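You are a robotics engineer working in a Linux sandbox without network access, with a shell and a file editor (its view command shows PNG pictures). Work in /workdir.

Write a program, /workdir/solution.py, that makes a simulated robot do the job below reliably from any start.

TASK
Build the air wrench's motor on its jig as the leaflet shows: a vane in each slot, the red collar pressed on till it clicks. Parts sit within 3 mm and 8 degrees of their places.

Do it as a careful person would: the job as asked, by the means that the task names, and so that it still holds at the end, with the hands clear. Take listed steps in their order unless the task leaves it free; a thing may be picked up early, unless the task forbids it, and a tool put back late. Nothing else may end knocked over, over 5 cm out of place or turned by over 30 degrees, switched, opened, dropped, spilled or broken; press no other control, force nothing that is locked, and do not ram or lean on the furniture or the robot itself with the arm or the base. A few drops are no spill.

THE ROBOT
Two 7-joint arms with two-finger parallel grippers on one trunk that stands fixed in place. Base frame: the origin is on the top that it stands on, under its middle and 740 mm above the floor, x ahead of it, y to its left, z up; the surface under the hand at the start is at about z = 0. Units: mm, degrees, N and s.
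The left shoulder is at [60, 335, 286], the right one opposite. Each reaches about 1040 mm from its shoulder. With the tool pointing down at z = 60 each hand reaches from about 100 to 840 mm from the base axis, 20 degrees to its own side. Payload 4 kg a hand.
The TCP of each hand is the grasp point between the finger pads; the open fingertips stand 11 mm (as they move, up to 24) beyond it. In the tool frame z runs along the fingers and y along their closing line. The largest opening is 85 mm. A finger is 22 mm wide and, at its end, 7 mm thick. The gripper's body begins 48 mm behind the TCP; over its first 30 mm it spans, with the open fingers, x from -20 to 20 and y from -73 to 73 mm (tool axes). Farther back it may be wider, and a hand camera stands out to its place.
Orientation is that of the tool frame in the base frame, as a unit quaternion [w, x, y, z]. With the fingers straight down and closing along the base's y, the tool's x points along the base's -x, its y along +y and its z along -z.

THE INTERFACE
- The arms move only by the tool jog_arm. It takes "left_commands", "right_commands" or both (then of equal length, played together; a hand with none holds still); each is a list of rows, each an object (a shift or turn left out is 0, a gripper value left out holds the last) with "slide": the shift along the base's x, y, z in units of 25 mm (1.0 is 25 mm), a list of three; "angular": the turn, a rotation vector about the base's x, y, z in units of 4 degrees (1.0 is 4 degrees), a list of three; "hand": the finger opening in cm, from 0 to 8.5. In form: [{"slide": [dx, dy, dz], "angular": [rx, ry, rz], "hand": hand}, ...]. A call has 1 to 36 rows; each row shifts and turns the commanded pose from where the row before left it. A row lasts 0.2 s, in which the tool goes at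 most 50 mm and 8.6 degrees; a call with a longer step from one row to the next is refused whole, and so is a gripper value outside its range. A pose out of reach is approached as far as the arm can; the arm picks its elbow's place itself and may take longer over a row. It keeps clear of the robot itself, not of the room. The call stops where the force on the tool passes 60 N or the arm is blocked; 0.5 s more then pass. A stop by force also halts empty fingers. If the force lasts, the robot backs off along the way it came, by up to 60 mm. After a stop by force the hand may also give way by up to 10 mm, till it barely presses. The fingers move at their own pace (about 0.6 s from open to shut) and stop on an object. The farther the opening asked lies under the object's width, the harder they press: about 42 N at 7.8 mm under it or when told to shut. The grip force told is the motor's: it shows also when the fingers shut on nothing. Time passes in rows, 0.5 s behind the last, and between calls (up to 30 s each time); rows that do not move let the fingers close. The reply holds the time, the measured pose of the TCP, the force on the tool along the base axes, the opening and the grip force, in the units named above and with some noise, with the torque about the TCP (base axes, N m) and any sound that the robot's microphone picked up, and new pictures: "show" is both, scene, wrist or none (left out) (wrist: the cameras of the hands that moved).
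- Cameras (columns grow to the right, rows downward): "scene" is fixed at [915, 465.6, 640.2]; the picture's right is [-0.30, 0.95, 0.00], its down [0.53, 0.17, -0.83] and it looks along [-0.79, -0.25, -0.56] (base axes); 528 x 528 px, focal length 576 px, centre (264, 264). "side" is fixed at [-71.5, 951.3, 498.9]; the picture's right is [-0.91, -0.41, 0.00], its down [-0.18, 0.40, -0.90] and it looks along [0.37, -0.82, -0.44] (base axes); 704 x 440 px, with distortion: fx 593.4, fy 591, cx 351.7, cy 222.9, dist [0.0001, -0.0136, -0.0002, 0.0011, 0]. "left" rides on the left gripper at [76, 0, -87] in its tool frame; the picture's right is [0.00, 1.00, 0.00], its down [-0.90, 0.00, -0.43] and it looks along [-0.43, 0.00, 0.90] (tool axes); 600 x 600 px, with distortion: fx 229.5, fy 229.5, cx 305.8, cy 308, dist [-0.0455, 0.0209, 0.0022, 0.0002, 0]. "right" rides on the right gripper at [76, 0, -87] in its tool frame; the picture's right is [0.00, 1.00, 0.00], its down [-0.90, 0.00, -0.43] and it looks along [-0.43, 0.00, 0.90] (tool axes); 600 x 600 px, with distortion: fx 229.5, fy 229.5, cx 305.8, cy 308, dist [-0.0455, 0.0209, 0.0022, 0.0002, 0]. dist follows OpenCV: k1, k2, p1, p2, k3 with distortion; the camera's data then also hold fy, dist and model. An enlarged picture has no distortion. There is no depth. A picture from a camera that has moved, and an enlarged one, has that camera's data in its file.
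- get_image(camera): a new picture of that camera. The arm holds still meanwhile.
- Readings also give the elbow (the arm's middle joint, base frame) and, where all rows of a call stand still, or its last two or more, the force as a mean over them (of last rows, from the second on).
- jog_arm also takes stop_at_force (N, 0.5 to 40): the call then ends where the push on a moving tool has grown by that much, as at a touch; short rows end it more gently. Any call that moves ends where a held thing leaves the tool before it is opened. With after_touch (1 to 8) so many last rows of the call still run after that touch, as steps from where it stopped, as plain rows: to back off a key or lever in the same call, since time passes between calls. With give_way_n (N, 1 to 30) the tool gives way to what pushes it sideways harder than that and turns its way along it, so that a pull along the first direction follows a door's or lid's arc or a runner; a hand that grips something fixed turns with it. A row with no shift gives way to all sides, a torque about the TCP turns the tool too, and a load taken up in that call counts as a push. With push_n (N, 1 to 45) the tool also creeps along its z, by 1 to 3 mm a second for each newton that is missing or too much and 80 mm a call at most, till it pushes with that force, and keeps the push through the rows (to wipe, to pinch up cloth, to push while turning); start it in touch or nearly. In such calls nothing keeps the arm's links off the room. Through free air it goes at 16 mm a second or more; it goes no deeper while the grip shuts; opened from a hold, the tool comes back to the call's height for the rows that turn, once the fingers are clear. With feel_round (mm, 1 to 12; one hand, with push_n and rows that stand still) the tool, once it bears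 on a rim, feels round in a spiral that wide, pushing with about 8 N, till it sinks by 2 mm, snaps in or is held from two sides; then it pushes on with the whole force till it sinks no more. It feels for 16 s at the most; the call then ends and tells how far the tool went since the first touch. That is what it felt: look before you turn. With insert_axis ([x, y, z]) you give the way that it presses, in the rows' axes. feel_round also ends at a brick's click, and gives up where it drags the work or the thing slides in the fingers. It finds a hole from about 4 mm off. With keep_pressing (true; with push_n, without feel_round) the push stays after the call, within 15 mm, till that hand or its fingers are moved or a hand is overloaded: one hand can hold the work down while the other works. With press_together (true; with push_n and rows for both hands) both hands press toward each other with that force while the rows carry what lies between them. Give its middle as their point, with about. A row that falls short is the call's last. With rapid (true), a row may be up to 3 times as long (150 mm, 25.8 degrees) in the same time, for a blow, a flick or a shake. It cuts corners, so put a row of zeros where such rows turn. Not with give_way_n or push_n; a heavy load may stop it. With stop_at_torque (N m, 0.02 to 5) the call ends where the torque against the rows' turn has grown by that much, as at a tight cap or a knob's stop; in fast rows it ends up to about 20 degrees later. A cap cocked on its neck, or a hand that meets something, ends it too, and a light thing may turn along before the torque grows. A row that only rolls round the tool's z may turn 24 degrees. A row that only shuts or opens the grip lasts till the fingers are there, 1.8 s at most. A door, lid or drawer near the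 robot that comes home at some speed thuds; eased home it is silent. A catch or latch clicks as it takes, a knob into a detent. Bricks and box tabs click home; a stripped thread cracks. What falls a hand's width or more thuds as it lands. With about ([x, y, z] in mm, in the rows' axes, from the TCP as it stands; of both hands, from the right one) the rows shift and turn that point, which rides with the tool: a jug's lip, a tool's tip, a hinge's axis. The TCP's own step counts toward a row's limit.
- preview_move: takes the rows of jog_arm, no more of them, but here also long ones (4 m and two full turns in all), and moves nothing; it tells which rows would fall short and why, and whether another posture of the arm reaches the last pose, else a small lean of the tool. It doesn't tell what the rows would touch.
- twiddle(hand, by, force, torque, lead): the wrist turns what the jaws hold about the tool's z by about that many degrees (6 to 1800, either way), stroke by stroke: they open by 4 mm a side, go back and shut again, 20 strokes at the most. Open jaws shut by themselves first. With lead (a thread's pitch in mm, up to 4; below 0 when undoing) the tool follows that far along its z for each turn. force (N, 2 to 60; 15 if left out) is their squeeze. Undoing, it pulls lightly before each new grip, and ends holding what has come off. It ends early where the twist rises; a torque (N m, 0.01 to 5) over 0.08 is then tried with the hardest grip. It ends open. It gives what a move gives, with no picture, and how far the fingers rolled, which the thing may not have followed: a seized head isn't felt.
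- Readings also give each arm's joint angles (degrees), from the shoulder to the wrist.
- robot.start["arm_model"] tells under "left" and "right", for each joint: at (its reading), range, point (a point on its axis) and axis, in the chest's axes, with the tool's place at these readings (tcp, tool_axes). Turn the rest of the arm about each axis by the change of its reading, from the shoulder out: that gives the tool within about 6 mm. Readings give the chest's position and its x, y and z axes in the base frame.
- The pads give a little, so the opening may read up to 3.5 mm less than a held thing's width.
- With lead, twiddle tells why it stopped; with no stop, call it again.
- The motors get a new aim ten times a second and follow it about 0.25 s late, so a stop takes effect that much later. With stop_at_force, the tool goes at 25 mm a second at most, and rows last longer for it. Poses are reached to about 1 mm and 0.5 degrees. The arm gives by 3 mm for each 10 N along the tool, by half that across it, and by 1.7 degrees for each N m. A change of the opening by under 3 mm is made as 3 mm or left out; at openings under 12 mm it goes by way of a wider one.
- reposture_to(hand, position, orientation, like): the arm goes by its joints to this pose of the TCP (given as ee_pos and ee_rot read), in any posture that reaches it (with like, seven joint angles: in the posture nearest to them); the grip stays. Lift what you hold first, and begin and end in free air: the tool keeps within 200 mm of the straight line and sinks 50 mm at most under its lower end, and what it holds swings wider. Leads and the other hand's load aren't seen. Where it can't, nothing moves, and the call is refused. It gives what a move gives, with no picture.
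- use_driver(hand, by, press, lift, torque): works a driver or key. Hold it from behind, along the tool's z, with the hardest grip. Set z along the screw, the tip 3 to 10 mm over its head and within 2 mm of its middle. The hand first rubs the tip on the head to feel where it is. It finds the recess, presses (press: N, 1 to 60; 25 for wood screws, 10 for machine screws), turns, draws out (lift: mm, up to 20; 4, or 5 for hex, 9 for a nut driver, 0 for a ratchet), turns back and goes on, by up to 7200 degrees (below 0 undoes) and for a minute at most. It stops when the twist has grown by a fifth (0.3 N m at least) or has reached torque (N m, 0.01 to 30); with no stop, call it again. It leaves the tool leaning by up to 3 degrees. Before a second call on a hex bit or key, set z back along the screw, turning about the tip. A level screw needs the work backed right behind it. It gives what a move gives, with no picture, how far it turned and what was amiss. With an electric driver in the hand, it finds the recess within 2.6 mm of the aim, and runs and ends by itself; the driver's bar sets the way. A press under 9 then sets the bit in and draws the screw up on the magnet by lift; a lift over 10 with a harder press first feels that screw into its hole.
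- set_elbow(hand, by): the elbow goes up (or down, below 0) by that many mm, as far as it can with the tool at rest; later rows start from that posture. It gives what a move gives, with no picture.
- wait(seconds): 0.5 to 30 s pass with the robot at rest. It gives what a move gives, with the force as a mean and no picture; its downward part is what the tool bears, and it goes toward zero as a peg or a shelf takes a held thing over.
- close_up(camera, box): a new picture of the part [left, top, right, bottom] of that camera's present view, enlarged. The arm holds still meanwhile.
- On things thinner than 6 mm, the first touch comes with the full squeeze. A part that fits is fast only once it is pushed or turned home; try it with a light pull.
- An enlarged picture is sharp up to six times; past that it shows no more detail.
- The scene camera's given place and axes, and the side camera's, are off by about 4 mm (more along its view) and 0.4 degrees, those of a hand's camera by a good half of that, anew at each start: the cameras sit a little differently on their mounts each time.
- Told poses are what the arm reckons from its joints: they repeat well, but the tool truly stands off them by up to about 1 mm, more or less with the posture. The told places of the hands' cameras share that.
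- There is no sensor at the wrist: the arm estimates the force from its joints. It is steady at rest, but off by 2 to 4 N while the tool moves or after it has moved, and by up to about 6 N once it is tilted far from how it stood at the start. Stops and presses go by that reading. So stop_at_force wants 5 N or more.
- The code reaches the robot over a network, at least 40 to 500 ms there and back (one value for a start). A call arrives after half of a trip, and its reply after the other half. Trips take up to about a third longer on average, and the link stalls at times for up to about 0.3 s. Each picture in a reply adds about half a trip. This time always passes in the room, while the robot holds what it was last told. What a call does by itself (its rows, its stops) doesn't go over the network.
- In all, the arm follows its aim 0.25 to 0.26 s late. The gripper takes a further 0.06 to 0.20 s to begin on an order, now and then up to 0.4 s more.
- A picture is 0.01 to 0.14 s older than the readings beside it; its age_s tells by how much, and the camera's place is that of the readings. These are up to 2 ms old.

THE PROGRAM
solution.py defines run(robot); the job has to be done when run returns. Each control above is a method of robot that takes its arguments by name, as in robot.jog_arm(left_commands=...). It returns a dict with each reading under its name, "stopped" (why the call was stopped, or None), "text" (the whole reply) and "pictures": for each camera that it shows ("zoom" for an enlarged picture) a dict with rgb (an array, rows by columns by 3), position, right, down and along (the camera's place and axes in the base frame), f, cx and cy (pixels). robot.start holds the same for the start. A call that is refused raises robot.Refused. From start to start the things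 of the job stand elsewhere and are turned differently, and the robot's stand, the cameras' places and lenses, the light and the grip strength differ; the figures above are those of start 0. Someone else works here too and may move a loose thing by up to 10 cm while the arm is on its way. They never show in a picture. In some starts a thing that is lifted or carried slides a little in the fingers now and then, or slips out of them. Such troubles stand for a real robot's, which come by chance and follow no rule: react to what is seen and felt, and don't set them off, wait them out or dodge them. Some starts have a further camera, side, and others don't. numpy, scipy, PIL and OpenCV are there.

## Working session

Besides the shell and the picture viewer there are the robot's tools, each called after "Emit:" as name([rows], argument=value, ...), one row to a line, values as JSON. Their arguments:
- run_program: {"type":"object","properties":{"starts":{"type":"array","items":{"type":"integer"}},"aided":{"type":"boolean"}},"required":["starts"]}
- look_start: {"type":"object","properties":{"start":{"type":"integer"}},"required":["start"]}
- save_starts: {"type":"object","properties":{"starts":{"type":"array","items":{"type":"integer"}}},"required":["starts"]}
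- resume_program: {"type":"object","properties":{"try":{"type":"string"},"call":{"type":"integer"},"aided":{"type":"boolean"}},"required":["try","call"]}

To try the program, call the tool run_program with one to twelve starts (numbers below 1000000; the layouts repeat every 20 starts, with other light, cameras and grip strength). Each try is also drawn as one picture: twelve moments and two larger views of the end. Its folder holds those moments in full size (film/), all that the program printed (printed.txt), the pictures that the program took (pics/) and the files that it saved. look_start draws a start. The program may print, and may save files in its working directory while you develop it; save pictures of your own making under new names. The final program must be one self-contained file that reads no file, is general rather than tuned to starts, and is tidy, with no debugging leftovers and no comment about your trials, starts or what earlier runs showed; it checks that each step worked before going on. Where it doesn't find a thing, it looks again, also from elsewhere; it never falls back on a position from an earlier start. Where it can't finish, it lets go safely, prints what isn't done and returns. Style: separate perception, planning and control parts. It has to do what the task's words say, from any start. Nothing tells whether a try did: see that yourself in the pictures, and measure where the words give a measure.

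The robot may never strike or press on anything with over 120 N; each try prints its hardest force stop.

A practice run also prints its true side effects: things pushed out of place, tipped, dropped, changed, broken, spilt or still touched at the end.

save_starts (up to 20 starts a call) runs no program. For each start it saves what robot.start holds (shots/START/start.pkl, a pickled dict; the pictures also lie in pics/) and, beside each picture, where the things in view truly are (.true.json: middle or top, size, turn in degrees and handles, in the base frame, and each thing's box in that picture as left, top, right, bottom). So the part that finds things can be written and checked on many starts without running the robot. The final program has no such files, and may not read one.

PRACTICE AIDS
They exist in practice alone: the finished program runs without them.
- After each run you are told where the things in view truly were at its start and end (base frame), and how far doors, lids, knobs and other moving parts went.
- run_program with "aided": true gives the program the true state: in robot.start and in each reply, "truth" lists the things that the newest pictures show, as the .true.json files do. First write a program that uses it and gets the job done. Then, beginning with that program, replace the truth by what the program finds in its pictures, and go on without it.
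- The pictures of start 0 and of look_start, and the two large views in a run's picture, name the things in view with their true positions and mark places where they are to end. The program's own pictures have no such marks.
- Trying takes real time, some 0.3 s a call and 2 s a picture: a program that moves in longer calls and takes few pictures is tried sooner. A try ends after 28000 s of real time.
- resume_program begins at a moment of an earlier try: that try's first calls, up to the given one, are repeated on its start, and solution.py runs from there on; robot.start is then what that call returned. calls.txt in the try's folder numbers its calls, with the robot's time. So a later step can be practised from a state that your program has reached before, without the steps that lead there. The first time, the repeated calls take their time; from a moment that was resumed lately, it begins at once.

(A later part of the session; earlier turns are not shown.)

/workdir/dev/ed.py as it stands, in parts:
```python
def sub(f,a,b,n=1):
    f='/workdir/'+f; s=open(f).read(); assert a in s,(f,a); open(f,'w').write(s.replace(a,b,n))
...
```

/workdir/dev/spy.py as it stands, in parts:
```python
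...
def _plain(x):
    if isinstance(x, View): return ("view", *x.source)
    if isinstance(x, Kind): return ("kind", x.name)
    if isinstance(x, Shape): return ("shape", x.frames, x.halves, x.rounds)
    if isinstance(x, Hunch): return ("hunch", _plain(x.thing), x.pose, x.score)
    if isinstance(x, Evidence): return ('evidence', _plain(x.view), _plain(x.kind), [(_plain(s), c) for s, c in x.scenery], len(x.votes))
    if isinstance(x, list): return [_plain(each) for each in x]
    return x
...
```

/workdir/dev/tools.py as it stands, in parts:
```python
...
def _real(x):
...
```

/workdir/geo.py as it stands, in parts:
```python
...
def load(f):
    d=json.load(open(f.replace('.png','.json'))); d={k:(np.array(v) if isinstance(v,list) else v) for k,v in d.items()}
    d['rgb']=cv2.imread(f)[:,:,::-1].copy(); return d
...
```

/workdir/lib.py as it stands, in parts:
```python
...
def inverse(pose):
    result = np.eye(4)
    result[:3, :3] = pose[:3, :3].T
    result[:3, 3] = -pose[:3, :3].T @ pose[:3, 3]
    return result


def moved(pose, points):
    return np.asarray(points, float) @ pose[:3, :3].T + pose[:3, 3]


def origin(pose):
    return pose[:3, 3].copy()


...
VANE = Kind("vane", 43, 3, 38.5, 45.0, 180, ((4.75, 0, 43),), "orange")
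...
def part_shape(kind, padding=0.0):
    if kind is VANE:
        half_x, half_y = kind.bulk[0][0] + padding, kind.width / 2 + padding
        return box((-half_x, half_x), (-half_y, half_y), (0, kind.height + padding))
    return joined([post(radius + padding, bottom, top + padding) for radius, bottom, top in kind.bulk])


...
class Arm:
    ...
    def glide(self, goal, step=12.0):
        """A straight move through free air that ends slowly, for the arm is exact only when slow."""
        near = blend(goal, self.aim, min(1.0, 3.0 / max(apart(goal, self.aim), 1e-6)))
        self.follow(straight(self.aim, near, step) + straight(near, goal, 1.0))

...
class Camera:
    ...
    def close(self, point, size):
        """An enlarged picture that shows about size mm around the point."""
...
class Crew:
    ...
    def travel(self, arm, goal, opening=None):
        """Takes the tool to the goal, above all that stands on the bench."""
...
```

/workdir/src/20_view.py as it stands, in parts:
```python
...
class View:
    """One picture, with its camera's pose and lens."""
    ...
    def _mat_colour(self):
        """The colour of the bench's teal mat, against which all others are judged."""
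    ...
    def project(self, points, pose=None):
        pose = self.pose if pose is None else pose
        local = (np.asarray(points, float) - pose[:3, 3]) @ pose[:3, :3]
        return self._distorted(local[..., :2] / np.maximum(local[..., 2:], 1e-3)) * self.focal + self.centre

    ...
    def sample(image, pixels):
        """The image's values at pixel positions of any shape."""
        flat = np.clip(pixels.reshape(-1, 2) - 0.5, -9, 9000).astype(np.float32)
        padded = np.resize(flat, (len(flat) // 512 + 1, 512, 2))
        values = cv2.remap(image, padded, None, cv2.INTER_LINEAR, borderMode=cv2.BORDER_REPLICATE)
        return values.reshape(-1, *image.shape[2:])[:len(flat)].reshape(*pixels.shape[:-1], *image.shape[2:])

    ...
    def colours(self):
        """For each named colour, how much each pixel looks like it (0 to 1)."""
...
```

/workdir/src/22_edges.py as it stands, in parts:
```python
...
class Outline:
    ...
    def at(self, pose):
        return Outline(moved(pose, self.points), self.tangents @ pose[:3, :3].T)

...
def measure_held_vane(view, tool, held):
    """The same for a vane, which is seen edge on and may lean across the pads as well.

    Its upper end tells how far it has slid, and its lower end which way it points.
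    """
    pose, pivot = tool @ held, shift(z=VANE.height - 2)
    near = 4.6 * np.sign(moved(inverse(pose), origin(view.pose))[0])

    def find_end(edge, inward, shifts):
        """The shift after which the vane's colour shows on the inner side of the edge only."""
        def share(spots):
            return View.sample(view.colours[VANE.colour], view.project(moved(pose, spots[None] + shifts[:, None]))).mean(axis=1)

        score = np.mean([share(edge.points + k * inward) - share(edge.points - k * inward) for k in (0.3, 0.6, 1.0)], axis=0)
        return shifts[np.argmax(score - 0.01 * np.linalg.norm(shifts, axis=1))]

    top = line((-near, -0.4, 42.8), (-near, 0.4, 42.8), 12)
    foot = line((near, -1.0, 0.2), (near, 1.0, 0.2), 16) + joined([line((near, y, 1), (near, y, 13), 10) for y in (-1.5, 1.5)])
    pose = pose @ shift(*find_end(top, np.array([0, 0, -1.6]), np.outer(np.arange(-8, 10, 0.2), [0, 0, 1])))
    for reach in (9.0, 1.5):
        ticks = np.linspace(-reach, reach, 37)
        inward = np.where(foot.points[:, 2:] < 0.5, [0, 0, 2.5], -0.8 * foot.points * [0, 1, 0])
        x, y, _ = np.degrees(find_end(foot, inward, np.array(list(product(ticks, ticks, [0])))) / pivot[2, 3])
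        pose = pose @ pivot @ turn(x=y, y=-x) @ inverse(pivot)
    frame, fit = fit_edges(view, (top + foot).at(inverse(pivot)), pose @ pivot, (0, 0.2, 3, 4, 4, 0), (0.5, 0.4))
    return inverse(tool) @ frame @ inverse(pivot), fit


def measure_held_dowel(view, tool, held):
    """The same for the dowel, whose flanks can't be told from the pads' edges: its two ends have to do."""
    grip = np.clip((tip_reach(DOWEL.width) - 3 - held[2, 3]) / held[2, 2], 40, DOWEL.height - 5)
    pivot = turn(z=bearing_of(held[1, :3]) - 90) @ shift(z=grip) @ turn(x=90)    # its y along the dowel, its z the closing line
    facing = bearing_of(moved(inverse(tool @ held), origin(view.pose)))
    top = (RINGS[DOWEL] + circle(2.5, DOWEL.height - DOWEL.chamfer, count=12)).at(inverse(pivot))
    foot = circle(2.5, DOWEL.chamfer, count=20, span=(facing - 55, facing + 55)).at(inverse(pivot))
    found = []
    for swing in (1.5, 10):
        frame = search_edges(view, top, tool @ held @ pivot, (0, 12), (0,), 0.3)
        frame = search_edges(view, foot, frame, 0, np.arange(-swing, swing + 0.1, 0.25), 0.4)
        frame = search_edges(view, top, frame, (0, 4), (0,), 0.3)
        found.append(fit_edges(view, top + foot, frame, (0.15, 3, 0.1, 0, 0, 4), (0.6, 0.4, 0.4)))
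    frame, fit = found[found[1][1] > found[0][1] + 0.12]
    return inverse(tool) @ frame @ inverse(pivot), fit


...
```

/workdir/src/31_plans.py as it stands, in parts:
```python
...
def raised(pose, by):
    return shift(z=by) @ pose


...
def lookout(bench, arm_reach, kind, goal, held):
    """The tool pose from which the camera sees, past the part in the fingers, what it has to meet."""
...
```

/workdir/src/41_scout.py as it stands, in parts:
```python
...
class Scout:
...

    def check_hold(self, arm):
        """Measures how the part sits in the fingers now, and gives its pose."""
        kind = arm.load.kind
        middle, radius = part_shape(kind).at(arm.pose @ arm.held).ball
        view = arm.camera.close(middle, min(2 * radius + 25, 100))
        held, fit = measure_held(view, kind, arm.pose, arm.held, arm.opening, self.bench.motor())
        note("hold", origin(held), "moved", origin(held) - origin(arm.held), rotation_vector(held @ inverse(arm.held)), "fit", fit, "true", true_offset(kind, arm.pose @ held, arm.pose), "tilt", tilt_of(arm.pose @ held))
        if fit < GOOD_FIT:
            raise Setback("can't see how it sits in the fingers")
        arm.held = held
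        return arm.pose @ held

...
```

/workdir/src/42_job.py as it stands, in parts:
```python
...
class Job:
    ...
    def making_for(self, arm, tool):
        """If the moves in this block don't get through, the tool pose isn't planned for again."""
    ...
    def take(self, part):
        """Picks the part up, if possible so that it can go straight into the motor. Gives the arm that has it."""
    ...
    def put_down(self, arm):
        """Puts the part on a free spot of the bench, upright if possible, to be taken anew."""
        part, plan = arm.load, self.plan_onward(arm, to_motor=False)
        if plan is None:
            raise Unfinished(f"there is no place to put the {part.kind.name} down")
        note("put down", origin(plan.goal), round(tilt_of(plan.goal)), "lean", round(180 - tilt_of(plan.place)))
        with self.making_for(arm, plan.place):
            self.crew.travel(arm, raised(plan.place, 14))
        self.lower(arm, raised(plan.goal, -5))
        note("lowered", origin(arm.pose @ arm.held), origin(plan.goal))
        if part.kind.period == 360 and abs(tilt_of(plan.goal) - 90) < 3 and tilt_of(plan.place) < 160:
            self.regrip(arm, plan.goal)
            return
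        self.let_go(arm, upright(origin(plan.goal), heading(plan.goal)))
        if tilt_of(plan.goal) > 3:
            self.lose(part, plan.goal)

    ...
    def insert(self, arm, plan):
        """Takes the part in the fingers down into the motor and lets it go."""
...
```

```bash
cd /workdir && cat dev/held_dowel.py; cat dev/tools.py; sed -n 1,150p src/22_edges.py
```

```text
import sys; sys.path.insert(0,'/workdir/dev')
from tools import *
ims=[]
for g in sys.argv[1:]:
  for run,n,name,args,res,tr in fits(g,'measure_held','dowel'):
    view,kind,tool,held,opening,screens=args
    im=view.rgb[:,:,::-1].copy(); new,fit=measure_held(*args)
    for h,col in ((held,(0,0,255)),(new,(0,255,0))):
        pose=tool@h; im=draw(view,outline_of(kind)+silhouette(view,kind,pose),pose,im,col)
    ims.append(im[80:530,230:380]); t=[t for t in tr if 'dowel' in t['name']][0]
    print(run,n,'fit %.2f'%fit,'true-new',(t['centre']-DOWEL.middle(tool@new)).round(1),'true-old',(t['centre']-DOWEL.middle(tool@res[0])).round(1),'foot moved',(origin(tool@new)-origin(tool@held)).round(1),'tilt %.1f'%tilt_of(tool@new),t['tilt'])
ims+=[ims[0]*0]*(-len(ims)%12); cv2.imwrite('/workdir/v/a.png',np.vstack([np.hstack(ims[i:i+12]) for i in range(0,len(ims),12)]))
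import sys,json,glob,time; sys.path.insert(0,'/workdir')
from lib import *
np.set_printoptions(precision=2,suppress=True,linewidth=170)
def pic(f):
    d=json.load(open(f.replace('.png','.json'))); d['rgb']=cv2.imread(f)[:,:,::-1].copy(); return d
def draw(view,outline,pose,im=None,col=(0,255,0)):
    im=view.rgb[:,:,::-1].copy() if im is None else im
    for p in outline.in_picture(view,pose)[0]: cv2.circle(im,tuple(np.round((p-.5)*8).astype(int)),8,col,-1,cv2.LINE_AA,3)
    return im
def sheet(ims,cols,size=400,out='/workdir/v/a.png'):
    ims=[cv2.resize(i,(size,size),interpolation=cv2.INTER_AREA) for i in ims]; ims+=[ims[0]*0]*(-len(ims)%cols)
    cv2.imwrite(out,np.vstack([np.hstack(ims[i:i+cols]) for i in range(0,len(ims),cols)]))
def truth(s):
    T={}
    for f in glob.glob(f'/workdir/shots/{s%20}/pics/*.true.json'):
        for t in json.load(open(f))['things']: T[t['name']]=t
    d=T['long dowel']; jig=upright([*d['centre'][:2],0],d['yaw']+90)@shift(-70,-150)
    return T,jig
def ortho(v,P,z,half,res=.2):
    gx=np.arange(-half[0],half[0],res)+res/2; gy=np.arange(-half[1],half[1],res)+res/2
    X,Y=np.meshgrid(gx,gy); pts=moved(P,np.dstack([X,Y,X*0+z]))
    return View.sample(v.rgb,v.project(pts))[:,:,::-1].copy()
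def shapefit(views,poses,build,p0,names,free=(0,1,5),win=(.9,.5,.35),show=None):
    """joint fit of shape parameters and per-view pose"""
    n=len(p0); k=len(free); x=np.r_[p0,np.zeros(k*len(views))]
    def P(x,i):
        m=np.zeros(6); m[list(free)]=x[n+k*i:n+k*i+k]; return poses[i]@screw(m)
    for w in win:
        E=[]
        for i,v in enumerate(views):
            o=build(*x[:n]); px,nm=o.in_picture(v,P(x,i)); sc=v.pixels_per_mm(moved(P(x,i),o.points[0])); off,wt=edge_offsets(v,px,nm,max(2,w*sc)); E.append((px+off[:,None]*nm,nm,wt,sc))
        def err(x):
            o=build(*x[:n]); return np.concatenate([((v.project(moved(P(x,i),o.points))-e[0])*e[1]).sum(1)*e[2]/e[3]/.08 for i,(v,e) in enumerate(zip(views,E))]+[(x-np.r_[p0,np.zeros(k*len(views))])/2])
        x=least_squares(err,x,loss='cauchy').x
    print(dict(zip(names.split(),np.round(x[:n],2).tolist()))); o=build(*x[:n])
    for i,v in enumerate(views): print('  ',origin(P(x,i)),round(heading(P(x,i)),1),round(support(v,o,P(x,i),.25),2))
    return [draw(v,o,P(x,i)) for i,v in enumerate(views)]
import pickle
def at_state(run,call,side,picture):
    """view, tool pose, state for a picture taken after this checkpoint"""
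    folder=glob.glob(f'/workdir/runs/{run}*')[0]
    st=pickle.load(open(f'{folder}/state_{call:04d}.pkl','rb')); d,load,corr,mat=st['arms'][side]
    v=View(pic(f'{folder}/pics/{picture:03d}_zoom.png'),corr,mat)
    class R: pass
    r=R(); r.start=pickle.load(open(st['start'],'rb')); arm=Arm(r,side)
    return v,v.told@inverse(arm.camera.mount),st
def crop(im,view,point,half,size=600):
    c=view.project(np.array(point)); h=half*view.pixels_per_mm(point); s=size/(2*h)
    return cv2.warpAffine(im,np.array([[s,0,size/2-s*(c[0]-.5)],[0,s,size/2-s*(c[1]-.5)]]),(size,size),flags=cv2.INTER_CUBIC)
def big(view,items,point,half,size=600,gamma=1):
    """enlarged crop with outlines drawn afterwards; items = (outline,pose,colour)"""
    im=(255*(view.rgb[:,:,::-1]/255.)**gamma).astype(np.uint8)
    im=crop(im,view,point,half,size); c=view.project(np.array(point)); s=size/(2*half*view.pixels_per_mm(point))
    for o,pose,col in items:
        for p in o.in_picture(view,pose)[0]: cv2.circle(im,tuple(np.round(((p-c)*s+size/2)*8).astype(int)),12,col,-1,cv2.LINE_AA,3)
    return im

KINDS={k.name:k for k in (DOWEL,BRONZE,ROTOR,CYLINDER,VANE,ALLOY,BEARING,COLLAR)}
def _real(x):
    if isinstance(x,list): return [_real(e) for e in x]
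    if isinstance(x,tuple) and x and isinstance(x[0],str):
        if x[0]=='view': v=View(pic(x[1]),x[2],x[3]); v.file=x[1]; return v
        if x[0]=='kind': return KINDS[x[1]]
        if x[0]=='shape': return Shape(x[1],x[2],x[3],[np.zeros((1,3))])
        if x[0]=='hunch': return Hunch(_real(x[1]),x[2],x[-1])
        if x[0]=='evidence': return Evidence(_real(x[1]),_real(x[2]),[(_real(s),c) for s,c in x[3]],x[4])
    if isinstance(x,tuple) and x==LOOSE: return LOOSE
    return x
def fits(runs,fn=None,thing=None):
    """recorded perception calls: (run, call, name, args, result, truth)"""
    for f in sorted(glob.glob(f'/workdir/runs/{runs}*/fits.pkl')):
        with open(f,'rb') as s:
            while True:
                try: name,n,args,res,tr=pickle.load(s)
                except EOFError: break
                t=args[1][1] if args[1][0]=='hunch' else args[1]; t=t if isinstance(t,str) else t[1]
                if (fn is None or name==fn) and (thing is None or t.startswith(thing)): yield f.split('/')[-2],n,name,_real(args),res,tr
def bench_at(run,n):
    f=max(x for x in glob.glob(glob.glob(f'/workdir/runs/{run}*')[0]+'/state_*.pkl') if int(x[-8:-4])<=n) if any(int(x[-8:-4])<=n for x in glob.glob(glob.glob(f'/workdir/runs/{run}*')[0]+'/state_*.pkl')) else min(glob.glob(glob.glob(f'/workdir/runs/{run}*')[0]+'/state_*.pkl'))
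    st=pickle.load(open(f,'rb')); b=Bench([(60,335,286),(60,-335,286)]); b.fixtures=st['fixtures']
    for p,s in zip(b.parts,st['parts']): p.pose,_,p.built,p.inserted=s
    return b
def solids_at(run,n):
    b=bench_at(run,n); return b.holders()+b.motor()


# ======================================================================================
# Perception: exact poses, from edges in enlarged pictures
# ======================================================================================

class Outline:
    """Points on the edges of a thing, with the edges' directions, in the thing's frame."""

    def __init__(self, points, tangents):
        self.points, self.tangents = np.asarray(points, float), np.asarray(tangents, float)

    def __add__(self, other):
        return Outline(np.vstack([self.points, other.points]), np.vstack([self.tangents, other.tangents]))

    def at(self, pose):
        return Outline(moved(pose, self.points), self.tangents @ pose[:3, :3].T)

    def around(self, angles):
        return joined([self.at(turn(z=angle)) for angle in angles])

    def seen(self, view, pose, screens):
        """The part of the outline that none of the shapes hides from the camera."""
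        points = moved(pose, self.points)
        rays = origin(view.pose) - points
        ranges = np.linalg.norm(rays, axis=1, keepdims=True)
        steps = np.minimum(np.r_[1:12:1.5, 12:100:3], ranges - 45)    # short of the camera's own housing
        probes = points[:, None] + (steps / ranges)[..., None] * rays[:, None]
        hidden = (joined(screens).distances(probes.reshape(-1, 3)) < -0.3).reshape(len(points), -1).any(axis=1)
        return self if hidden.mean() > 0.8 else Outline(self.points[~hidden], self.tangents[~hidden])

    def in_picture(self, view, pose):
        """Pixel positions and unit normals."""
        pixels = view.project(moved(pose, self.points))
        along = view.project(moved(pose, self.points + 0.05 * self.tangents)) - pixels
        along /= np.linalg.norm(along, axis=1, keepdims=True) + 1e-12
        return pixels, np.stack([along[:, 1], -along[:, 0]], axis=1)

    def scale(self, view, pose):
        return view.pixels_per_mm(moved(pose, self.points.mean(axis=0)))


def circle(radius, z, x=0.0, y=0.0, count=60, span=(0, 360)):
    angles = np.radians(span[0] + (np.arange(count) + 0.5) * (span[1] - span[0]) / count)
    cos, sin, zero = np.cos(angles), np.sin(angles), np.zeros(count)
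    return Outline(np.stack([x + radius * cos, y + radius * sin, zero + z], axis=1), np.stack([-sin, cos, zero], axis=1))


def line(start, end, count=8):
    start, end = np.array(start, float), np.array(end, float)
    steps = (np.arange(count)[:, None] + 0.5) / count
    return Outline(start + steps * (end - start), np.tile((end - start) / length(end - start), (count, 1)))


def rectangle(half_x, half_y, z, inset=0.5, counts=(10, 4)):
    return (line((inset - half_x, -half_y, z), (half_x - inset, -half_y, z), counts[0])
            + line((half_x, inset - half_y, z), (half_x, half_y - inset, z), counts[1])).around((0, 180))


def bolts(x, y, z, radius):
    return (circle(radius, z, x, y, 12) + circle(radius, z, -x, y, 12)).around((0, 180))


def rotor_sectors():
    return (line((8, 2.2, ROTOR_SHOULDER), (15, 2.2, ROTOR_SHOULDER), 7)
            + line((8, -2.2, ROTOR_SHOULDER), (15, -2.2, ROTOR_SHOULDER), 7)).around(range(0, 360, 60))


# For each thing: the edges that tell where it is, and those that tell how it is turned.
RINGS = {
    "jig": circle(30.8, JIG_RIM) + circle(35.9, JIG_RIM),
    "rack": rectangle(21.6, 99.9, 4.9, 3, (8, 24)) + bolts(16.3, 94.5, 6.5, 2.45),
    "stand": rectangle(27.5, 61.3, 6.7, 3, (10, 20)) + bolts(22.1, 56.1, 8.3, 2.45),
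    "shaft": circle(4.8, ROTOR.height, count=40),
    "disc": circle(28.5, 0, count=90),
    DOWEL: circle(1.55, 92, count=24),
    BRONZE: circle(28.45, 12, count=90) + circle(6.7, 15, count=30),
    ROTOR: circle(4.8, 80, count=30) + circle(15.95, ROTOR_SHOULDER, count=8, span=(11, 49)).around(range(0, 360, 60)),
    CYLINDER: circle(28.6, 47, count=90),
    VANE: rectangle(4.5, 1.5, 43),
    ALLOY: circle(28.45, 12, count=90),
    BEARING: circle(6.7, 8, count=40) + circle(8.85, 8) + circle(11.0, 8) + circle(13.4, 8),
    COLLAR: circle(10.25, 9) + circle(6.9, 9),
}
RINGS["plate"] = RINGS[BRONZE]
KEYS = {
    "jig": circle(3.1, JIG_FLOOR, PIN_OFFSET, count=20) + circle(4.75, JIG_FLOOR, PIN_OFFSET, count=24) + bolts(35, 45, 13.1, 4),
    "stand": circle(6.85, STAND_TOP - 0.2, y=30.1, count=24),
    BRONZE: circle(3.3, 12, PIN_OFFSET, count=24) + circle(19.8, 15, BORE_OFFSET, count=44),
    ROTOR: rotor_sectors(),
    CYLINDER: circle(2.9, 47, PIN_OFFSET - 0.2, count=24) + circle(20.15, 47, BORE_OFFSET, count=44),
    ALLOY: circle(3.3, 12, PIN_OFFSET, count=24) + circle(14.55, 12, count=44),
}


def outline_of(thing):
    return RINGS[thing] + KEYS[thing] if thing in KEYS else RINGS[thing]


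def silhouette(view, kind, pose):
    """The lower edges and the flanks of a round part, as this camera sees them."""
    eye, edges = moved(inverse(pose), origin(view.pose)), []
    for radius, bottom, top in kind.bulk if kind is ROTOR else kind.bulk[:1]:
        facing, half = bearing_of(eye), np.degrees(np.arccos(min(1.0, radius / length(eye[:2]))))
        edges.append(circle(radius, bottom + kind.chamfer, count=30 if radius > 8 else 14,
                            span=(facing - 0.9 * half, facing + 0.9 * half)))
        for side in (facing - half, facing + half) if top - bottom > 20 else ():
            edges.append(line(radius * direction(side) + [0, 0, bottom + 2], radius * direction(side) + [0, 0, top - 2], 14))
    return joined(edges)


def edge_offsets(view, pixels, normals, window):
    """How far along each normal the clearest edge lies (pixels), and how clear it is (0 to 1)."""
    steps = np.arange(-np.ceil(window) - 1, np.ceil(window) + 1.1, 0.5)
    sideways = np.stack([-normals[:, 1], normals[:, 0]], axis=1)
    spots = pixels[:, None] + steps[:, None] * normals[:, None]
    profile = sum(View.sample(view.tones, spots + k * sideways[:, None]) for k in (-2, -1, 0, 1, 2)) / 5
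    slope = np.linalg.norm(np.gradient(profile, 0.5, axis=1), axis=-1)
    peaks = (slope[:, 1:-1] >= slope[:, :-2]) & (slope[:, 1:-1] > slope[:, 2:])
    best = 1 + np.argmax(peaks * slope[:, 1:-1] * np.exp(-0.7 * (steps[1:-1] / window) ** 2), axis=1)
    rows = np.arange(len(best))
    before, peak, after = slope[rows, best - 1], slope[rows, best], slope[rows, best + 1]
    offsets = steps[best] + np.clip(0.25 * (before - after) / (before - 2 * peak + after - 1e-9), -0.5, 0.5)
    return offsets, np.clip((peak - View.sample(view.grain, pixels)) / 0.02, 0, 1) * view.shows(pixels) * peaks.any(axis=1)


def edge_field(view, sigma):
    """At each pixel, how much edge there is nearby and which way it runs, as three products."""
    gx, gy = (cv2.Sobel(view.tones, cv2.CV_32F, *order) / 8 for order in ((1, 0), (0, 1)))
    strength = np.sqrt((gx * gx + gy * gy).sum(-1))
    gain = (np.clip((strength - view.grain) / 0.04, 0, 1) / (strength + 1e-6) ** 2)[..., None]
    products = gain * np.stack([(gx * gx).sum(-1), 2 * (gx * gy).sum(-1), (gy * gy).sum(-1)], axis=-1)
    return cv2.GaussianBlur(products.astype(np.float32), (0, 0), sigma) * max(1.0, sigma / 1.5)


def search_edges(view, outline, pose, reach, turns=(0,), step=0.5):
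    """The pose within reach of the given one, in its own plane, where the outline fits best."""
    xs, ys = (np.arange(-each, each + 1e-6, step) if each else np.zeros(1) for each in np.broadcast_to(reach, 2))
    shifts = np.array([(x, y, 0) for x in xs for y in ys]) @ pose[:3, :3].T
    edges = edge_field(view, max(1.0, 0.6 * step * outline.scale(view, pose)))
    best_score, best = -1.0, pose
    for angle in turns:
        turned = pose @ turn(z=angle)
        nx, ny = outline.in_picture(view, turned)[1].T
        pixels = view.project(moved(turned, outline.points)[None] + shifts[:, None])
        crosswise = np.stack([2 * nx * nx - 1, 2 * nx * ny, 2 * ny * ny - 1], axis=1)
        scores = (np.clip((View.sample(edges, pixels) * crosswise).sum(-1), 0, 1) * view.shows(pixels)).mean(axis=1)
        if scores.max() > best_score:
            best_score, best = scores.max(), shift(*shifts[scores.argmax()]) @ turned
    return best
```

```bash
cd /workdir && python3 dev/held_dowel.py 049 048
```

```text
049_start0 73 fit 0.82 true-new [-1.1  0.6 -5.1] true-old [-1.1  0.6 -5.1] foot moved [ 2.3 -1.7  6. ] tilt 2.5 0
049_start0 84 fit 0.89 true-new [0.1 0.4 1. ] true-old [0.1 0.4 1. ] foot moved [-0.6  0.2 -6.3] tilt 0.5 1
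049_start2 84 fit 0.73 true-new [-0.   1.9 -0. ] true-old [-0.   1.9 -0. ] foot moved [0.5 1.2 0.3] tilt 0.8 3
049_start2 94 fit 0.80 true-new [ 0.2  1.5 -0.7] true-old [ 0.2  1.5 -0.7] foot moved [0.  0.8 0.3] tilt 0.9 2
049_start2 104 fit 0.92 true-new [0.9 4.8 0.9] true-old [0.9 4.8 0.9] foot moved [-1.6 -5.7 -0.7] tilt 3.9 2
049_start2 114 fit 0.88 true-new [ 0.5  1.1 -2.1] true-old [ 0.5  1.1 -2.1] foot moved [3.9 6.4 3. ] tilt 6.0 5
049_start2 125 fit 0.89 true-new [-0.1  0.8 -2.4] true-old [-0.1  0.8 -2.4] foot moved [ 0.  0. -0.] tilt 0.2 1
049_start2 135 fit 0.90 true-new [ 0.4  1.3 -2.1] true-old [ 0.4  1.3 -2.1] foot moved [-0.2  0.  -0.1] tilt 0.5 1
049_start2 145 fit 0.91 true-new [ 0.7  0.7 -1.4] true-old [ 0.7  0.7 -1.4] foot moved [-0.3 -0.2  0. ] tilt 0.3 1
049_start2 155 fit 0.90 true-new [ 0.5  0.4 -1.7] true-old [ 0.5  0.4 -1.7] foot moved [-0.3 -0.4 -0.4] tilt 0.3 1
048_start0 74 fit 0.77 true-new [-0.6  0.4 -4.1] true-old [-0.6  0.4 -4.1] foot moved [ 2.1 -1.   5.2] tilt 1.9 0
048_start0 85 fit 0.84 true-new [-1.   0.9 -3.6] true-old [-1.   0.9 -3.6] foot moved [-1.2  0.2 -0.9] tilt 0.9 2
048_start0 95 fit 0.92 true-new [-0.1  0.3  0.6] true-old [-0.1  0.3  0.6] foot moved [-2.   1.3 -3.9] tilt 2.2 2
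048_start1 77 fit 0.92 true-new [0.2 0.3 0.7] true-old [0.2 0.3 0.7] foot moved [-0.1  0.2 -0.4] tilt 0.5 0
048_start2 75 fit 0.91 true-new [-1.1 -0.2  0.2] true-old [-1.1 -0.2  0.2] foot moved [ 0.1  0.1 -0.2] tilt 0.1 0
048_start3 72 fit 0.93 true-new [ 0.8 -0.8  0.8] true-old [ 0.8 -0.8  0.8] foot moved [-0.1  0.3 -0.2] tilt 0.3 0
048_start4 70 fit 0.93 true-new [1.1 0.6 1.6] true-old [1.1 0.6 1.6] foot moved [-0.2 -0.1 -1.7] tilt 0.3 0
048_start7 123 fit 0.96 true-new [-0.  0. -0.] true-old [-0.  0. -0.] foot moved [-0.2  0.3 -0. ] tilt 0.2 180
048_start7 128 fit 0.96 true-new [ 0.6  0.5 -0.7] true-old [ 0.6  0.5 -0.7] foot moved [ 0.  -0.3  0.7] tilt 0.1 179
```

View /workdir/v/a.png

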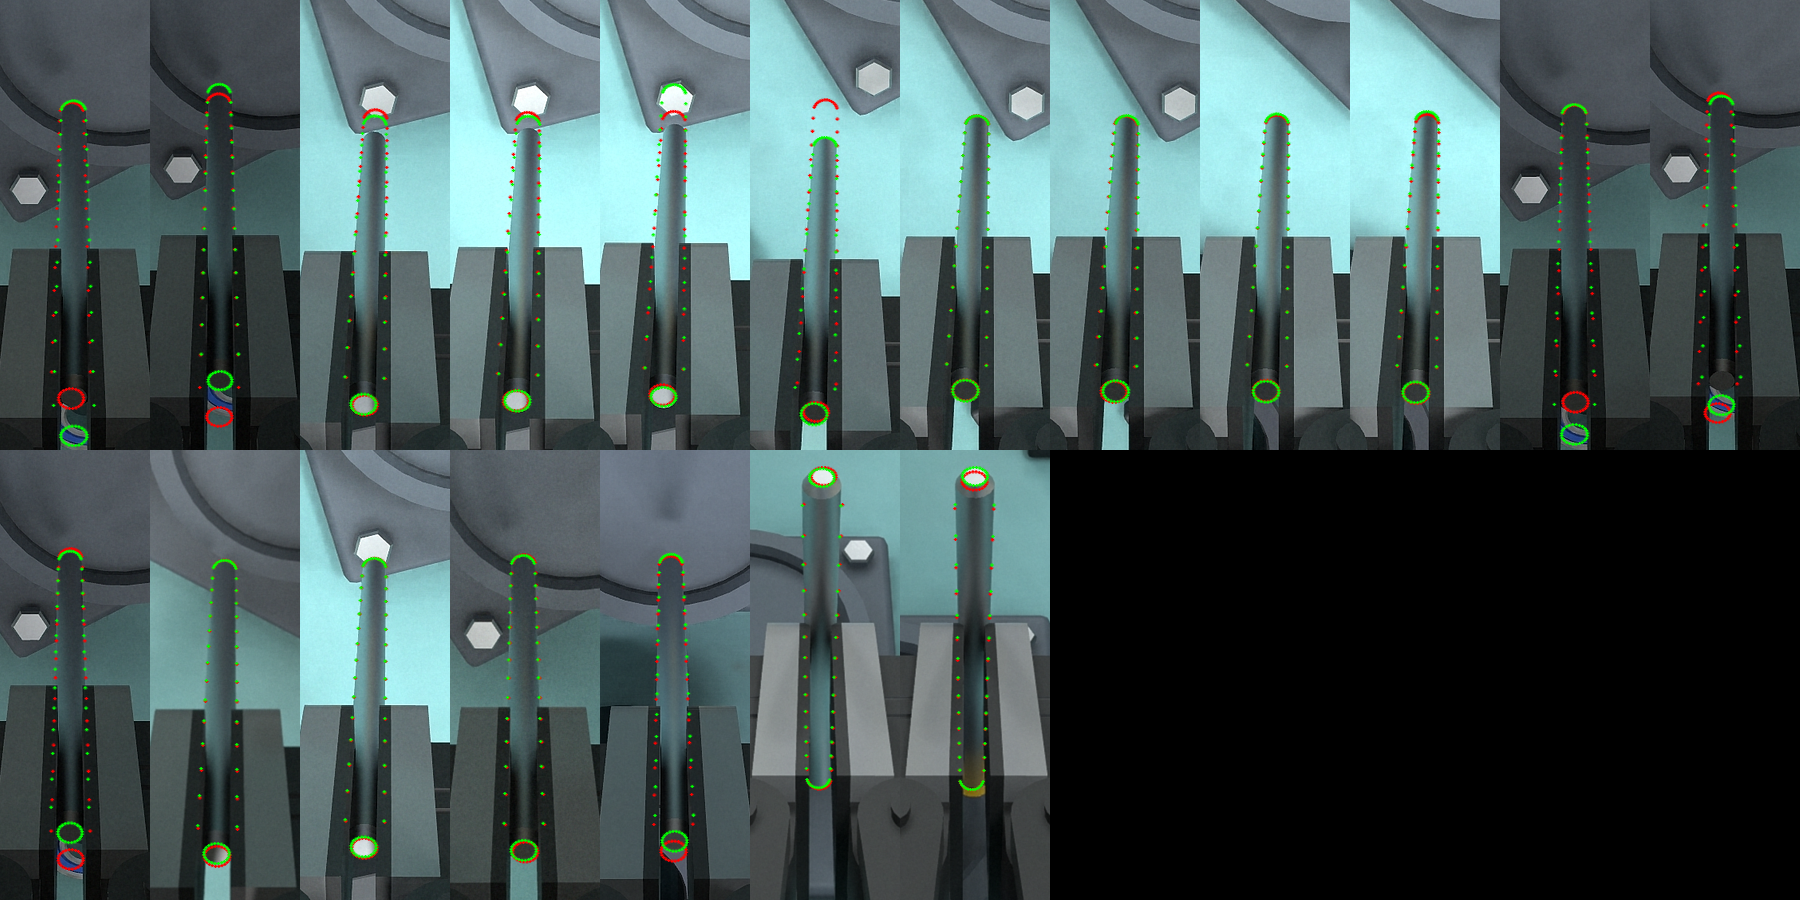

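```bash
cd /workdir && sed -n 1,114p src/20_view.py; sed -n 88,140p dev/spy.py
```

```text
# ======================================================================================
# Perception: pictures
# ======================================================================================

class View:
    """One picture, with its camera's pose and lens."""

    def __init__(self, picture, correction, mat=None):
        self.rgb = np.asarray(picture["rgb"])
        self.open = np.ones(self.rgb.shape[:2], np.float32)    # 0 where the hand hides the room
        left, _, right = np.linalg.svd(np.column_stack([picture[k] for k in ("right", "down", "along")]))
        self.told = shift(*picture["position"])
        self.told[:3, :3] = left @ right
        self.pose = self.told @ correction
        self.focal = np.array([picture["f"], picture.get("fy", picture["f"])])
        self.centre = np.array([picture["cx"], picture["cy"]])
        self.lens = picture.get("dist")
        self.mat = self._mat_colour() if mat is None else mat

    def _mat_colour(self):
        """The colour of the bench's teal mat, against which all others are judged."""
        pixels = self.rgb[::3, ::3].reshape(-1, 3).astype(float)
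        teal = (pixels[:, 1] > 1.15 * pixels[:, 0]) & (pixels[:, 1] > 60) & (pixels[:, 2] < 1.25 * pixels[:, 1])
        if teal.sum() < 50:
            return np.array([125.0, 175.0, 175.0])
        pixels = pixels[teal]
        return np.median(pixels[pixels[:, 1] >= np.percentile(pixels[:, 1], 30)], axis=0)

    def _distorted(self, flat):
        if self.lens is None:
            return flat
        k1, k2, p1, p2, k3 = self.lens
        x, y = np.clip(flat[..., 0], -3, 3), np.clip(flat[..., 1], -3, 3)
        r2 = x * x + y * y
        scale = 1 + r2 * (k1 + r2 * (k2 + r2 * k3))
        return np.stack([x * scale + 2 * p1 * x * y + p2 * (r2 + 2 * x * x),
                         y * scale + 2 * p2 * x * y + p1 * (r2 + 2 * y * y)], axis=-1)

    def project(self, points, pose=None):
        pose = self.pose if pose is None else pose
        local = (np.asarray(points, float) - pose[:3, 3]) @ pose[:3, :3]
        return self._distorted(local[..., :2] / np.maximum(local[..., 2:], 1e-3)) * self.focal + self.centre

    def rays(self, pixels):
        """The unit vectors from the camera through these pixels."""
        flat = seen = (pixels - self.centre) / self.focal
        for _ in range(5):
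            flat = flat + seen - self._distorted(flat)
        rays = np.column_stack([flat, np.ones(len(flat))]) @ self.pose[:3, :3].T
        return rays / np.linalg.norm(rays, axis=1, keepdims=True)

    def shows(self, pixels, margin=2):
        rows, columns = self.rgb.shape[:2]
        return np.all((pixels > margin) & (pixels < [columns - margin, rows - margin]), axis=-1)

    def hide(self, solids):
        """Marks as hidden what lies behind these convex solids, each given by points."""
        for points in solids:
            points = points[(points - origin(self.pose)) @ self.pose[:3, 2] > 10]
            if len(points) > 2:
                corners = np.clip(self.project(points), -3000, 3000).astype(np.int32)
                cv2.fillConvexPoly(self.open, cv2.convexHull(corners), 0.0)

    def pixels_per_mm(self, point):
        return self.focal[0] / max(1.0, (np.asarray(point) - origin(self.pose)) @ self.pose[:3, 2])

    @staticmethod
    def sample(image, pixels):
        """The image's values at pixel positions of any shape."""
        flat = np.clip(pixels.reshape(-1, 2) - 0.5, -9, 9000).astype(np.float32)
        padded = np.resize(flat, (len(flat) // 512 + 1, 512, 2))
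        values = cv2.remap(image, padded, None, cv2.INTER_LINEAR, borderMode=cv2.BORDER_REPLICATE)
        return values.reshape(-1, *image.shape[2:])[:len(flat)].reshape(*pixels.shape[:-1], *image.shape[2:])

    @cached_property
    def tones(self):
        """The picture for finding edges: smoothed, with its dark range stretched."""
        return cv2.GaussianBlur(np.sqrt(self.rgb / self.mat).astype(np.float32), (0, 0), 0.8)

    @cached_property
    def grain(self):
        """At each pixel, the steepest slope of the tones that the camera's grain alone may give."""
        rgb = self.rgb.astype(np.float32)
        scatter = np.median(abs(rgb - cv2.GaussianBlur(rgb, (0, 0), 1.5))[::3, ::3]) / self.mat.mean()
        return np.float32(np.maximum(0.9 * scatter / (cv2.blur(self.tones.mean(axis=2), (7, 7)) + 0.01), 0.005))

    @cached_property
    def colours(self):
        """For each named colour, how much each pixel looks like it (0 to 1)."""
        ratio = np.log(cv2.GaussianBlur(self.rgb.astype(np.float32), (0, 0), 0.6) / self.mat + 0.03)
        light = ratio[..., 1]
        red, blue = ratio[..., 0] - light, ratio[..., 2] - light

        def ramp(value, zero, one):
            return np.clip((value - zero) / (one - zero), 0, 1).astype(np.float32)

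        grey = ramp(red, 0.09, 0.17) * ramp(red, 0.55, 0.42) * ramp(abs(blue - 0.03), 0.2, 0.12)
        bright, bluish = grey * ramp(light, -0.15, 0.1), ramp(blue, 0.13, 0.3)
        dark = ramp(light, -0.3, -0.5) * ramp(red, 0.55, 0.42) * np.maximum(grey, ramp(light, -0.7, -1.0))
        return {
            "mat": ramp(abs(red), 0.15, 0.08) * ramp(abs(blue), 0.09, 0.04) * ramp(light, -1.0, -0.6),
            "grey": grey, "bright": bright, "dark": dark, "blue": bluish,
            "steel": np.maximum(grey, bluish),
            "dull": np.maximum(grey - bright, dark),
            "slate": grey * ramp(light, -0.05, -0.2) * ramp(blue, 0.01, 0.04),
            "paper": ramp(red, 0.12, 0.2) * ramp(red, 0.55, 0.45) * ramp(blue, 0.0, -0.025) * ramp(blue, -0.25, -0.15)
                     * ramp(light, -0.6, -0.3),
            "orange": ramp(red, 0.3, 0.5) * ramp(blue, -0.15, -0.35),
            "bronze": ramp(blue, -0.15, -0.35),    # orange, or olive where it mirrors the mat
            "red": ramp(red, 0.55, 0.85) * ramp(blue, -0.28, -0.14),
            "any": np.ones_like(grey),
        }
    if isinstance(x, Shape): return ("shape", x.frames, x.halves, x.rounds)
    if isinstance(x, Hunch): return ("hunch", _plain(x.thing), x.pose, x.score)
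    if isinstance(x, Evidence): return ('evidence', _plain(x.view), _plain(x.kind), [(_plain(s), c) for s, c in x.scenery], len(x.votes))
    if isinstance(x, list): return [_plain(each) for each in x]
    return x
_REC = open("fits.pkl", "ab"); _DEPTH = [0]
def _recorded(function):
    def call(*args):
        _DEPTH[0] += 1
        try: result = function(*args)
        finally: _DEPTH[0] -= 1
        if not _DEPTH[0]:
            _pickle.dump((function.__name__, _SPY[0].n, [_plain(a) for a in args], result, getattr(_SPY[0], "last_truth", None)), _REC); _REC.flush()
        return result
    return call
measure_held, measure_built, find_fallen, recognise = map(_recorded, (measure_held, measure_built, find_fallen, recognise))
_ev_init, _ev_suspects = Evidence.__init__, Evidence.suspects
def _einit(self, view, kind, scenery, cells=150):
    _ev_init(self, view, kind, scenery, cells); self.scenery = scenery
def suspects(evidence, kind): return _ev_suspects(evidence)
suspects = _recorded(suspects)
Evidence.__init__, Evidence.suspects = _einit, lambda self: suspects(self, self.kind)
_measure = measure
def _measure5(view, thing, guess, reach, turns, screens, freedom): return _measure(view, thing, guess, reach, turns, screens, freedom)
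_measure5.__name__ = "measure"
_measure5 = _recorded(_measure5)
def measure(view, thing, guess, reach, turns, screens=(), freedom=FLAT): return _measure5(view, thing, guess, reach, turns, screens, freedom)
```

```bash
cd /workdir && grep -n "def lookout" -A22 src/31_plans.py && python3 - <<'E'
import sys; sys.path.insert(0,'dev')
from ed import *
sub('src/20_view.py','''        self.mat = self._mat_colour() if mat is None else mat
''','''        self.mat = self._mat_colour() if mat is None else mat
        self.takes = [self]    # of a held part there may be more, with other backgrounds: only what all show counts
''')
sub('src/22_edges.py','''    profile = sum(View.sample(view.tones, spots + k * sideways[:, None]) for k in (-2, -1, 0, 1, 2)) / 5
    slope = np.linalg.norm(np.gradient(profile, 0.5, axis=1), axis=-1)
''','''    profiles = [sum(View.sample(take.tones, spots + k * sideways[:, None]) for k in (-2, -1, 0, 1, 2)) / 5 for take in view.takes]
    slope = np.linalg.norm(np.gradient(profiles, 0.5, axis=2), axis=-1).min(axis=0)
''')
sub('src/22_edges.py','''    gx, gy = (cv2.Sobel(view.tones, cv2.CV_32F, *order) / 8 for order in ((1, 0), (0, 1)))
    strength = np.sqrt((gx * gx + gy * gy).sum(-1))
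    gain = (np.clip((strength - view.grain) / 0.04, 0, 1) / (strength + 1e-6) ** 2)[..., None]
    products = gain * np.stack([(gx * gx).sum(-1), 2 * (gx * gy).sum(-1), (gy * gy).sum(-1)], axis=-1)
''','''    gx, gy = (np.array([cv2.Sobel(take.tones, cv2.CV_32F, *order) / 8 for take in view.takes]) for order in ((1, 0), (0, 1)))
    strength = np.sqrt((gx * gx + gy * gy).sum(-1))
    gain = (np.clip((strength.min(axis=0) - view.grain) / 0.04, 0, 1) / (strength[0] + 1e-6) ** 2)[..., None]
    products = gain * np.stack([(gx[0] ** 2).sum(-1), 2 * (gx[0] * gy[0]).sum(-1), (gy[0] ** 2).sum(-1)], axis=-1)
''')
sub('src/22_edges.py','''    near = 4.6 * np.sign(moved(inverse(pose), origin(view.pose))[0])
''','''    near = 4.6 * np.sign(moved(inverse(pose), origin(view.pose))[0])
    colour = np.min([take.colours[VANE.colour] for take in view.takes], axis=0)
''')
sub('src/22_edges.py','View.sample(view.colours[VANE.colour], view.project(moved(pose, spots[None]','View.sample(colour, view.project(moved(pose, spots[None]')
sub('src/22_edges.py','(0.15, 3, 0.1, 0, 0, 4), (0.6, 0.4, 0.4))','(0.15, 3, 0.1, 1, 0, 4), (0.6, 0.4, 0.4))')
sub('src/41_scout.py','''    def check_hold(self, arm):
        """Measures how the part sits in the fingers now, and gives its pose."""
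        kind = arm.load.kind
        middle, radius = part_shape(kind).at(arm.pose @ arm.held).ball
        view = arm.camera.close(middle, min(2 * radius + 25, 100))
''','''    def view_of_load(self, arm):
        middle, radius = part_shape(arm.load.kind).at(arm.held).ball
        return arm.camera.close(moved(arm.pose, middle), min(2 * radius + 25, 100))

    def check_hold(self, arm, earlier=()):
        """Measures how the part sits in the fingers now, and gives its pose. Earlier views help to tell it from its background."""
        kind, view = arm.load.kind, self.view_of_load(arm)
        view.takes += earlier
''')
sub('src/42_job.py','''        with self.making_for(arm, plan.place):
            self.crew.travel(arm, lookout(self.bench, arm.reach, kind, plan.goal, arm.held))
        self.scout.check_hold(arm)
''','''        with self.making_for(arm, plan.place):
            tool = lookout(self.bench, arm.reach, kind, plan.goal, arm.held)
            self.crew.travel(arm, raised(tool, 16))
            from_above = self.scout.view_of_load(arm)
            arm.glide(tool)
        self.scout.check_hold(arm, [from_above])
''')
sub('dev/spy.py','''return ("view", *x.source)''','''return ("view", *x.source, [("view", *t.source) for t in x.takes[1:]])''')
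sub('dev/tools.py',"v.file=x[1]; return v","v.file=x[1]; v.takes+=_real(x[4]) if len(x)>4 else []; return v")
E
python3 build.py spy
```

```text
311:def lookout(bench, arm_reach, kind, goal, held):
312-    """The tool pose from which the camera sees, past the part in the fingers, what it has to meet."""
313-    built = max([JIG_RIM] + [part.kind.top for part in bench.parts if part.built])
314-    tool = raised(goal, built + 9 - goal[2, 3]) @ inverse(held)
315-    away = direction(heading(tool))
316-    for back in np.array([1.0, 0.6, 0.3]) * (62 if kind.width > 40 else 40):
317-        if arm_reach.strain(shift(*(back * away)) @ tool) < arm_reach.strain(tool) + 3:
318-            return shift(*(back * away)) @ tool
319-    return tool
320-
321-
322-# What each kind of part has to meet on its way in.
323-MARKS = {DOWEL: ("jig",), BRONZE: ("jig", DOWEL), ROTOR: ("plate",), CYLINDER: ("plate", ROTOR, DOWEL), VANE: (ROTOR,),
324-         ALLOY: ("shaft", DOWEL), BEARING: ("shaft",), COLLAR: ("shaft",)}
325-
326-
327-def gates(bench, part, goal, marks):
328-    """The narrow places on the way in, each as the pose in which the part's underside passes it.
329-
330-    marks holds the poses of what the part has to meet, as they were just measured.
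331-    """
332-    def at(pose, z, yaw=heading(goal)):
333-        return upright([*origin(pose)[:2], z], yaw)
```

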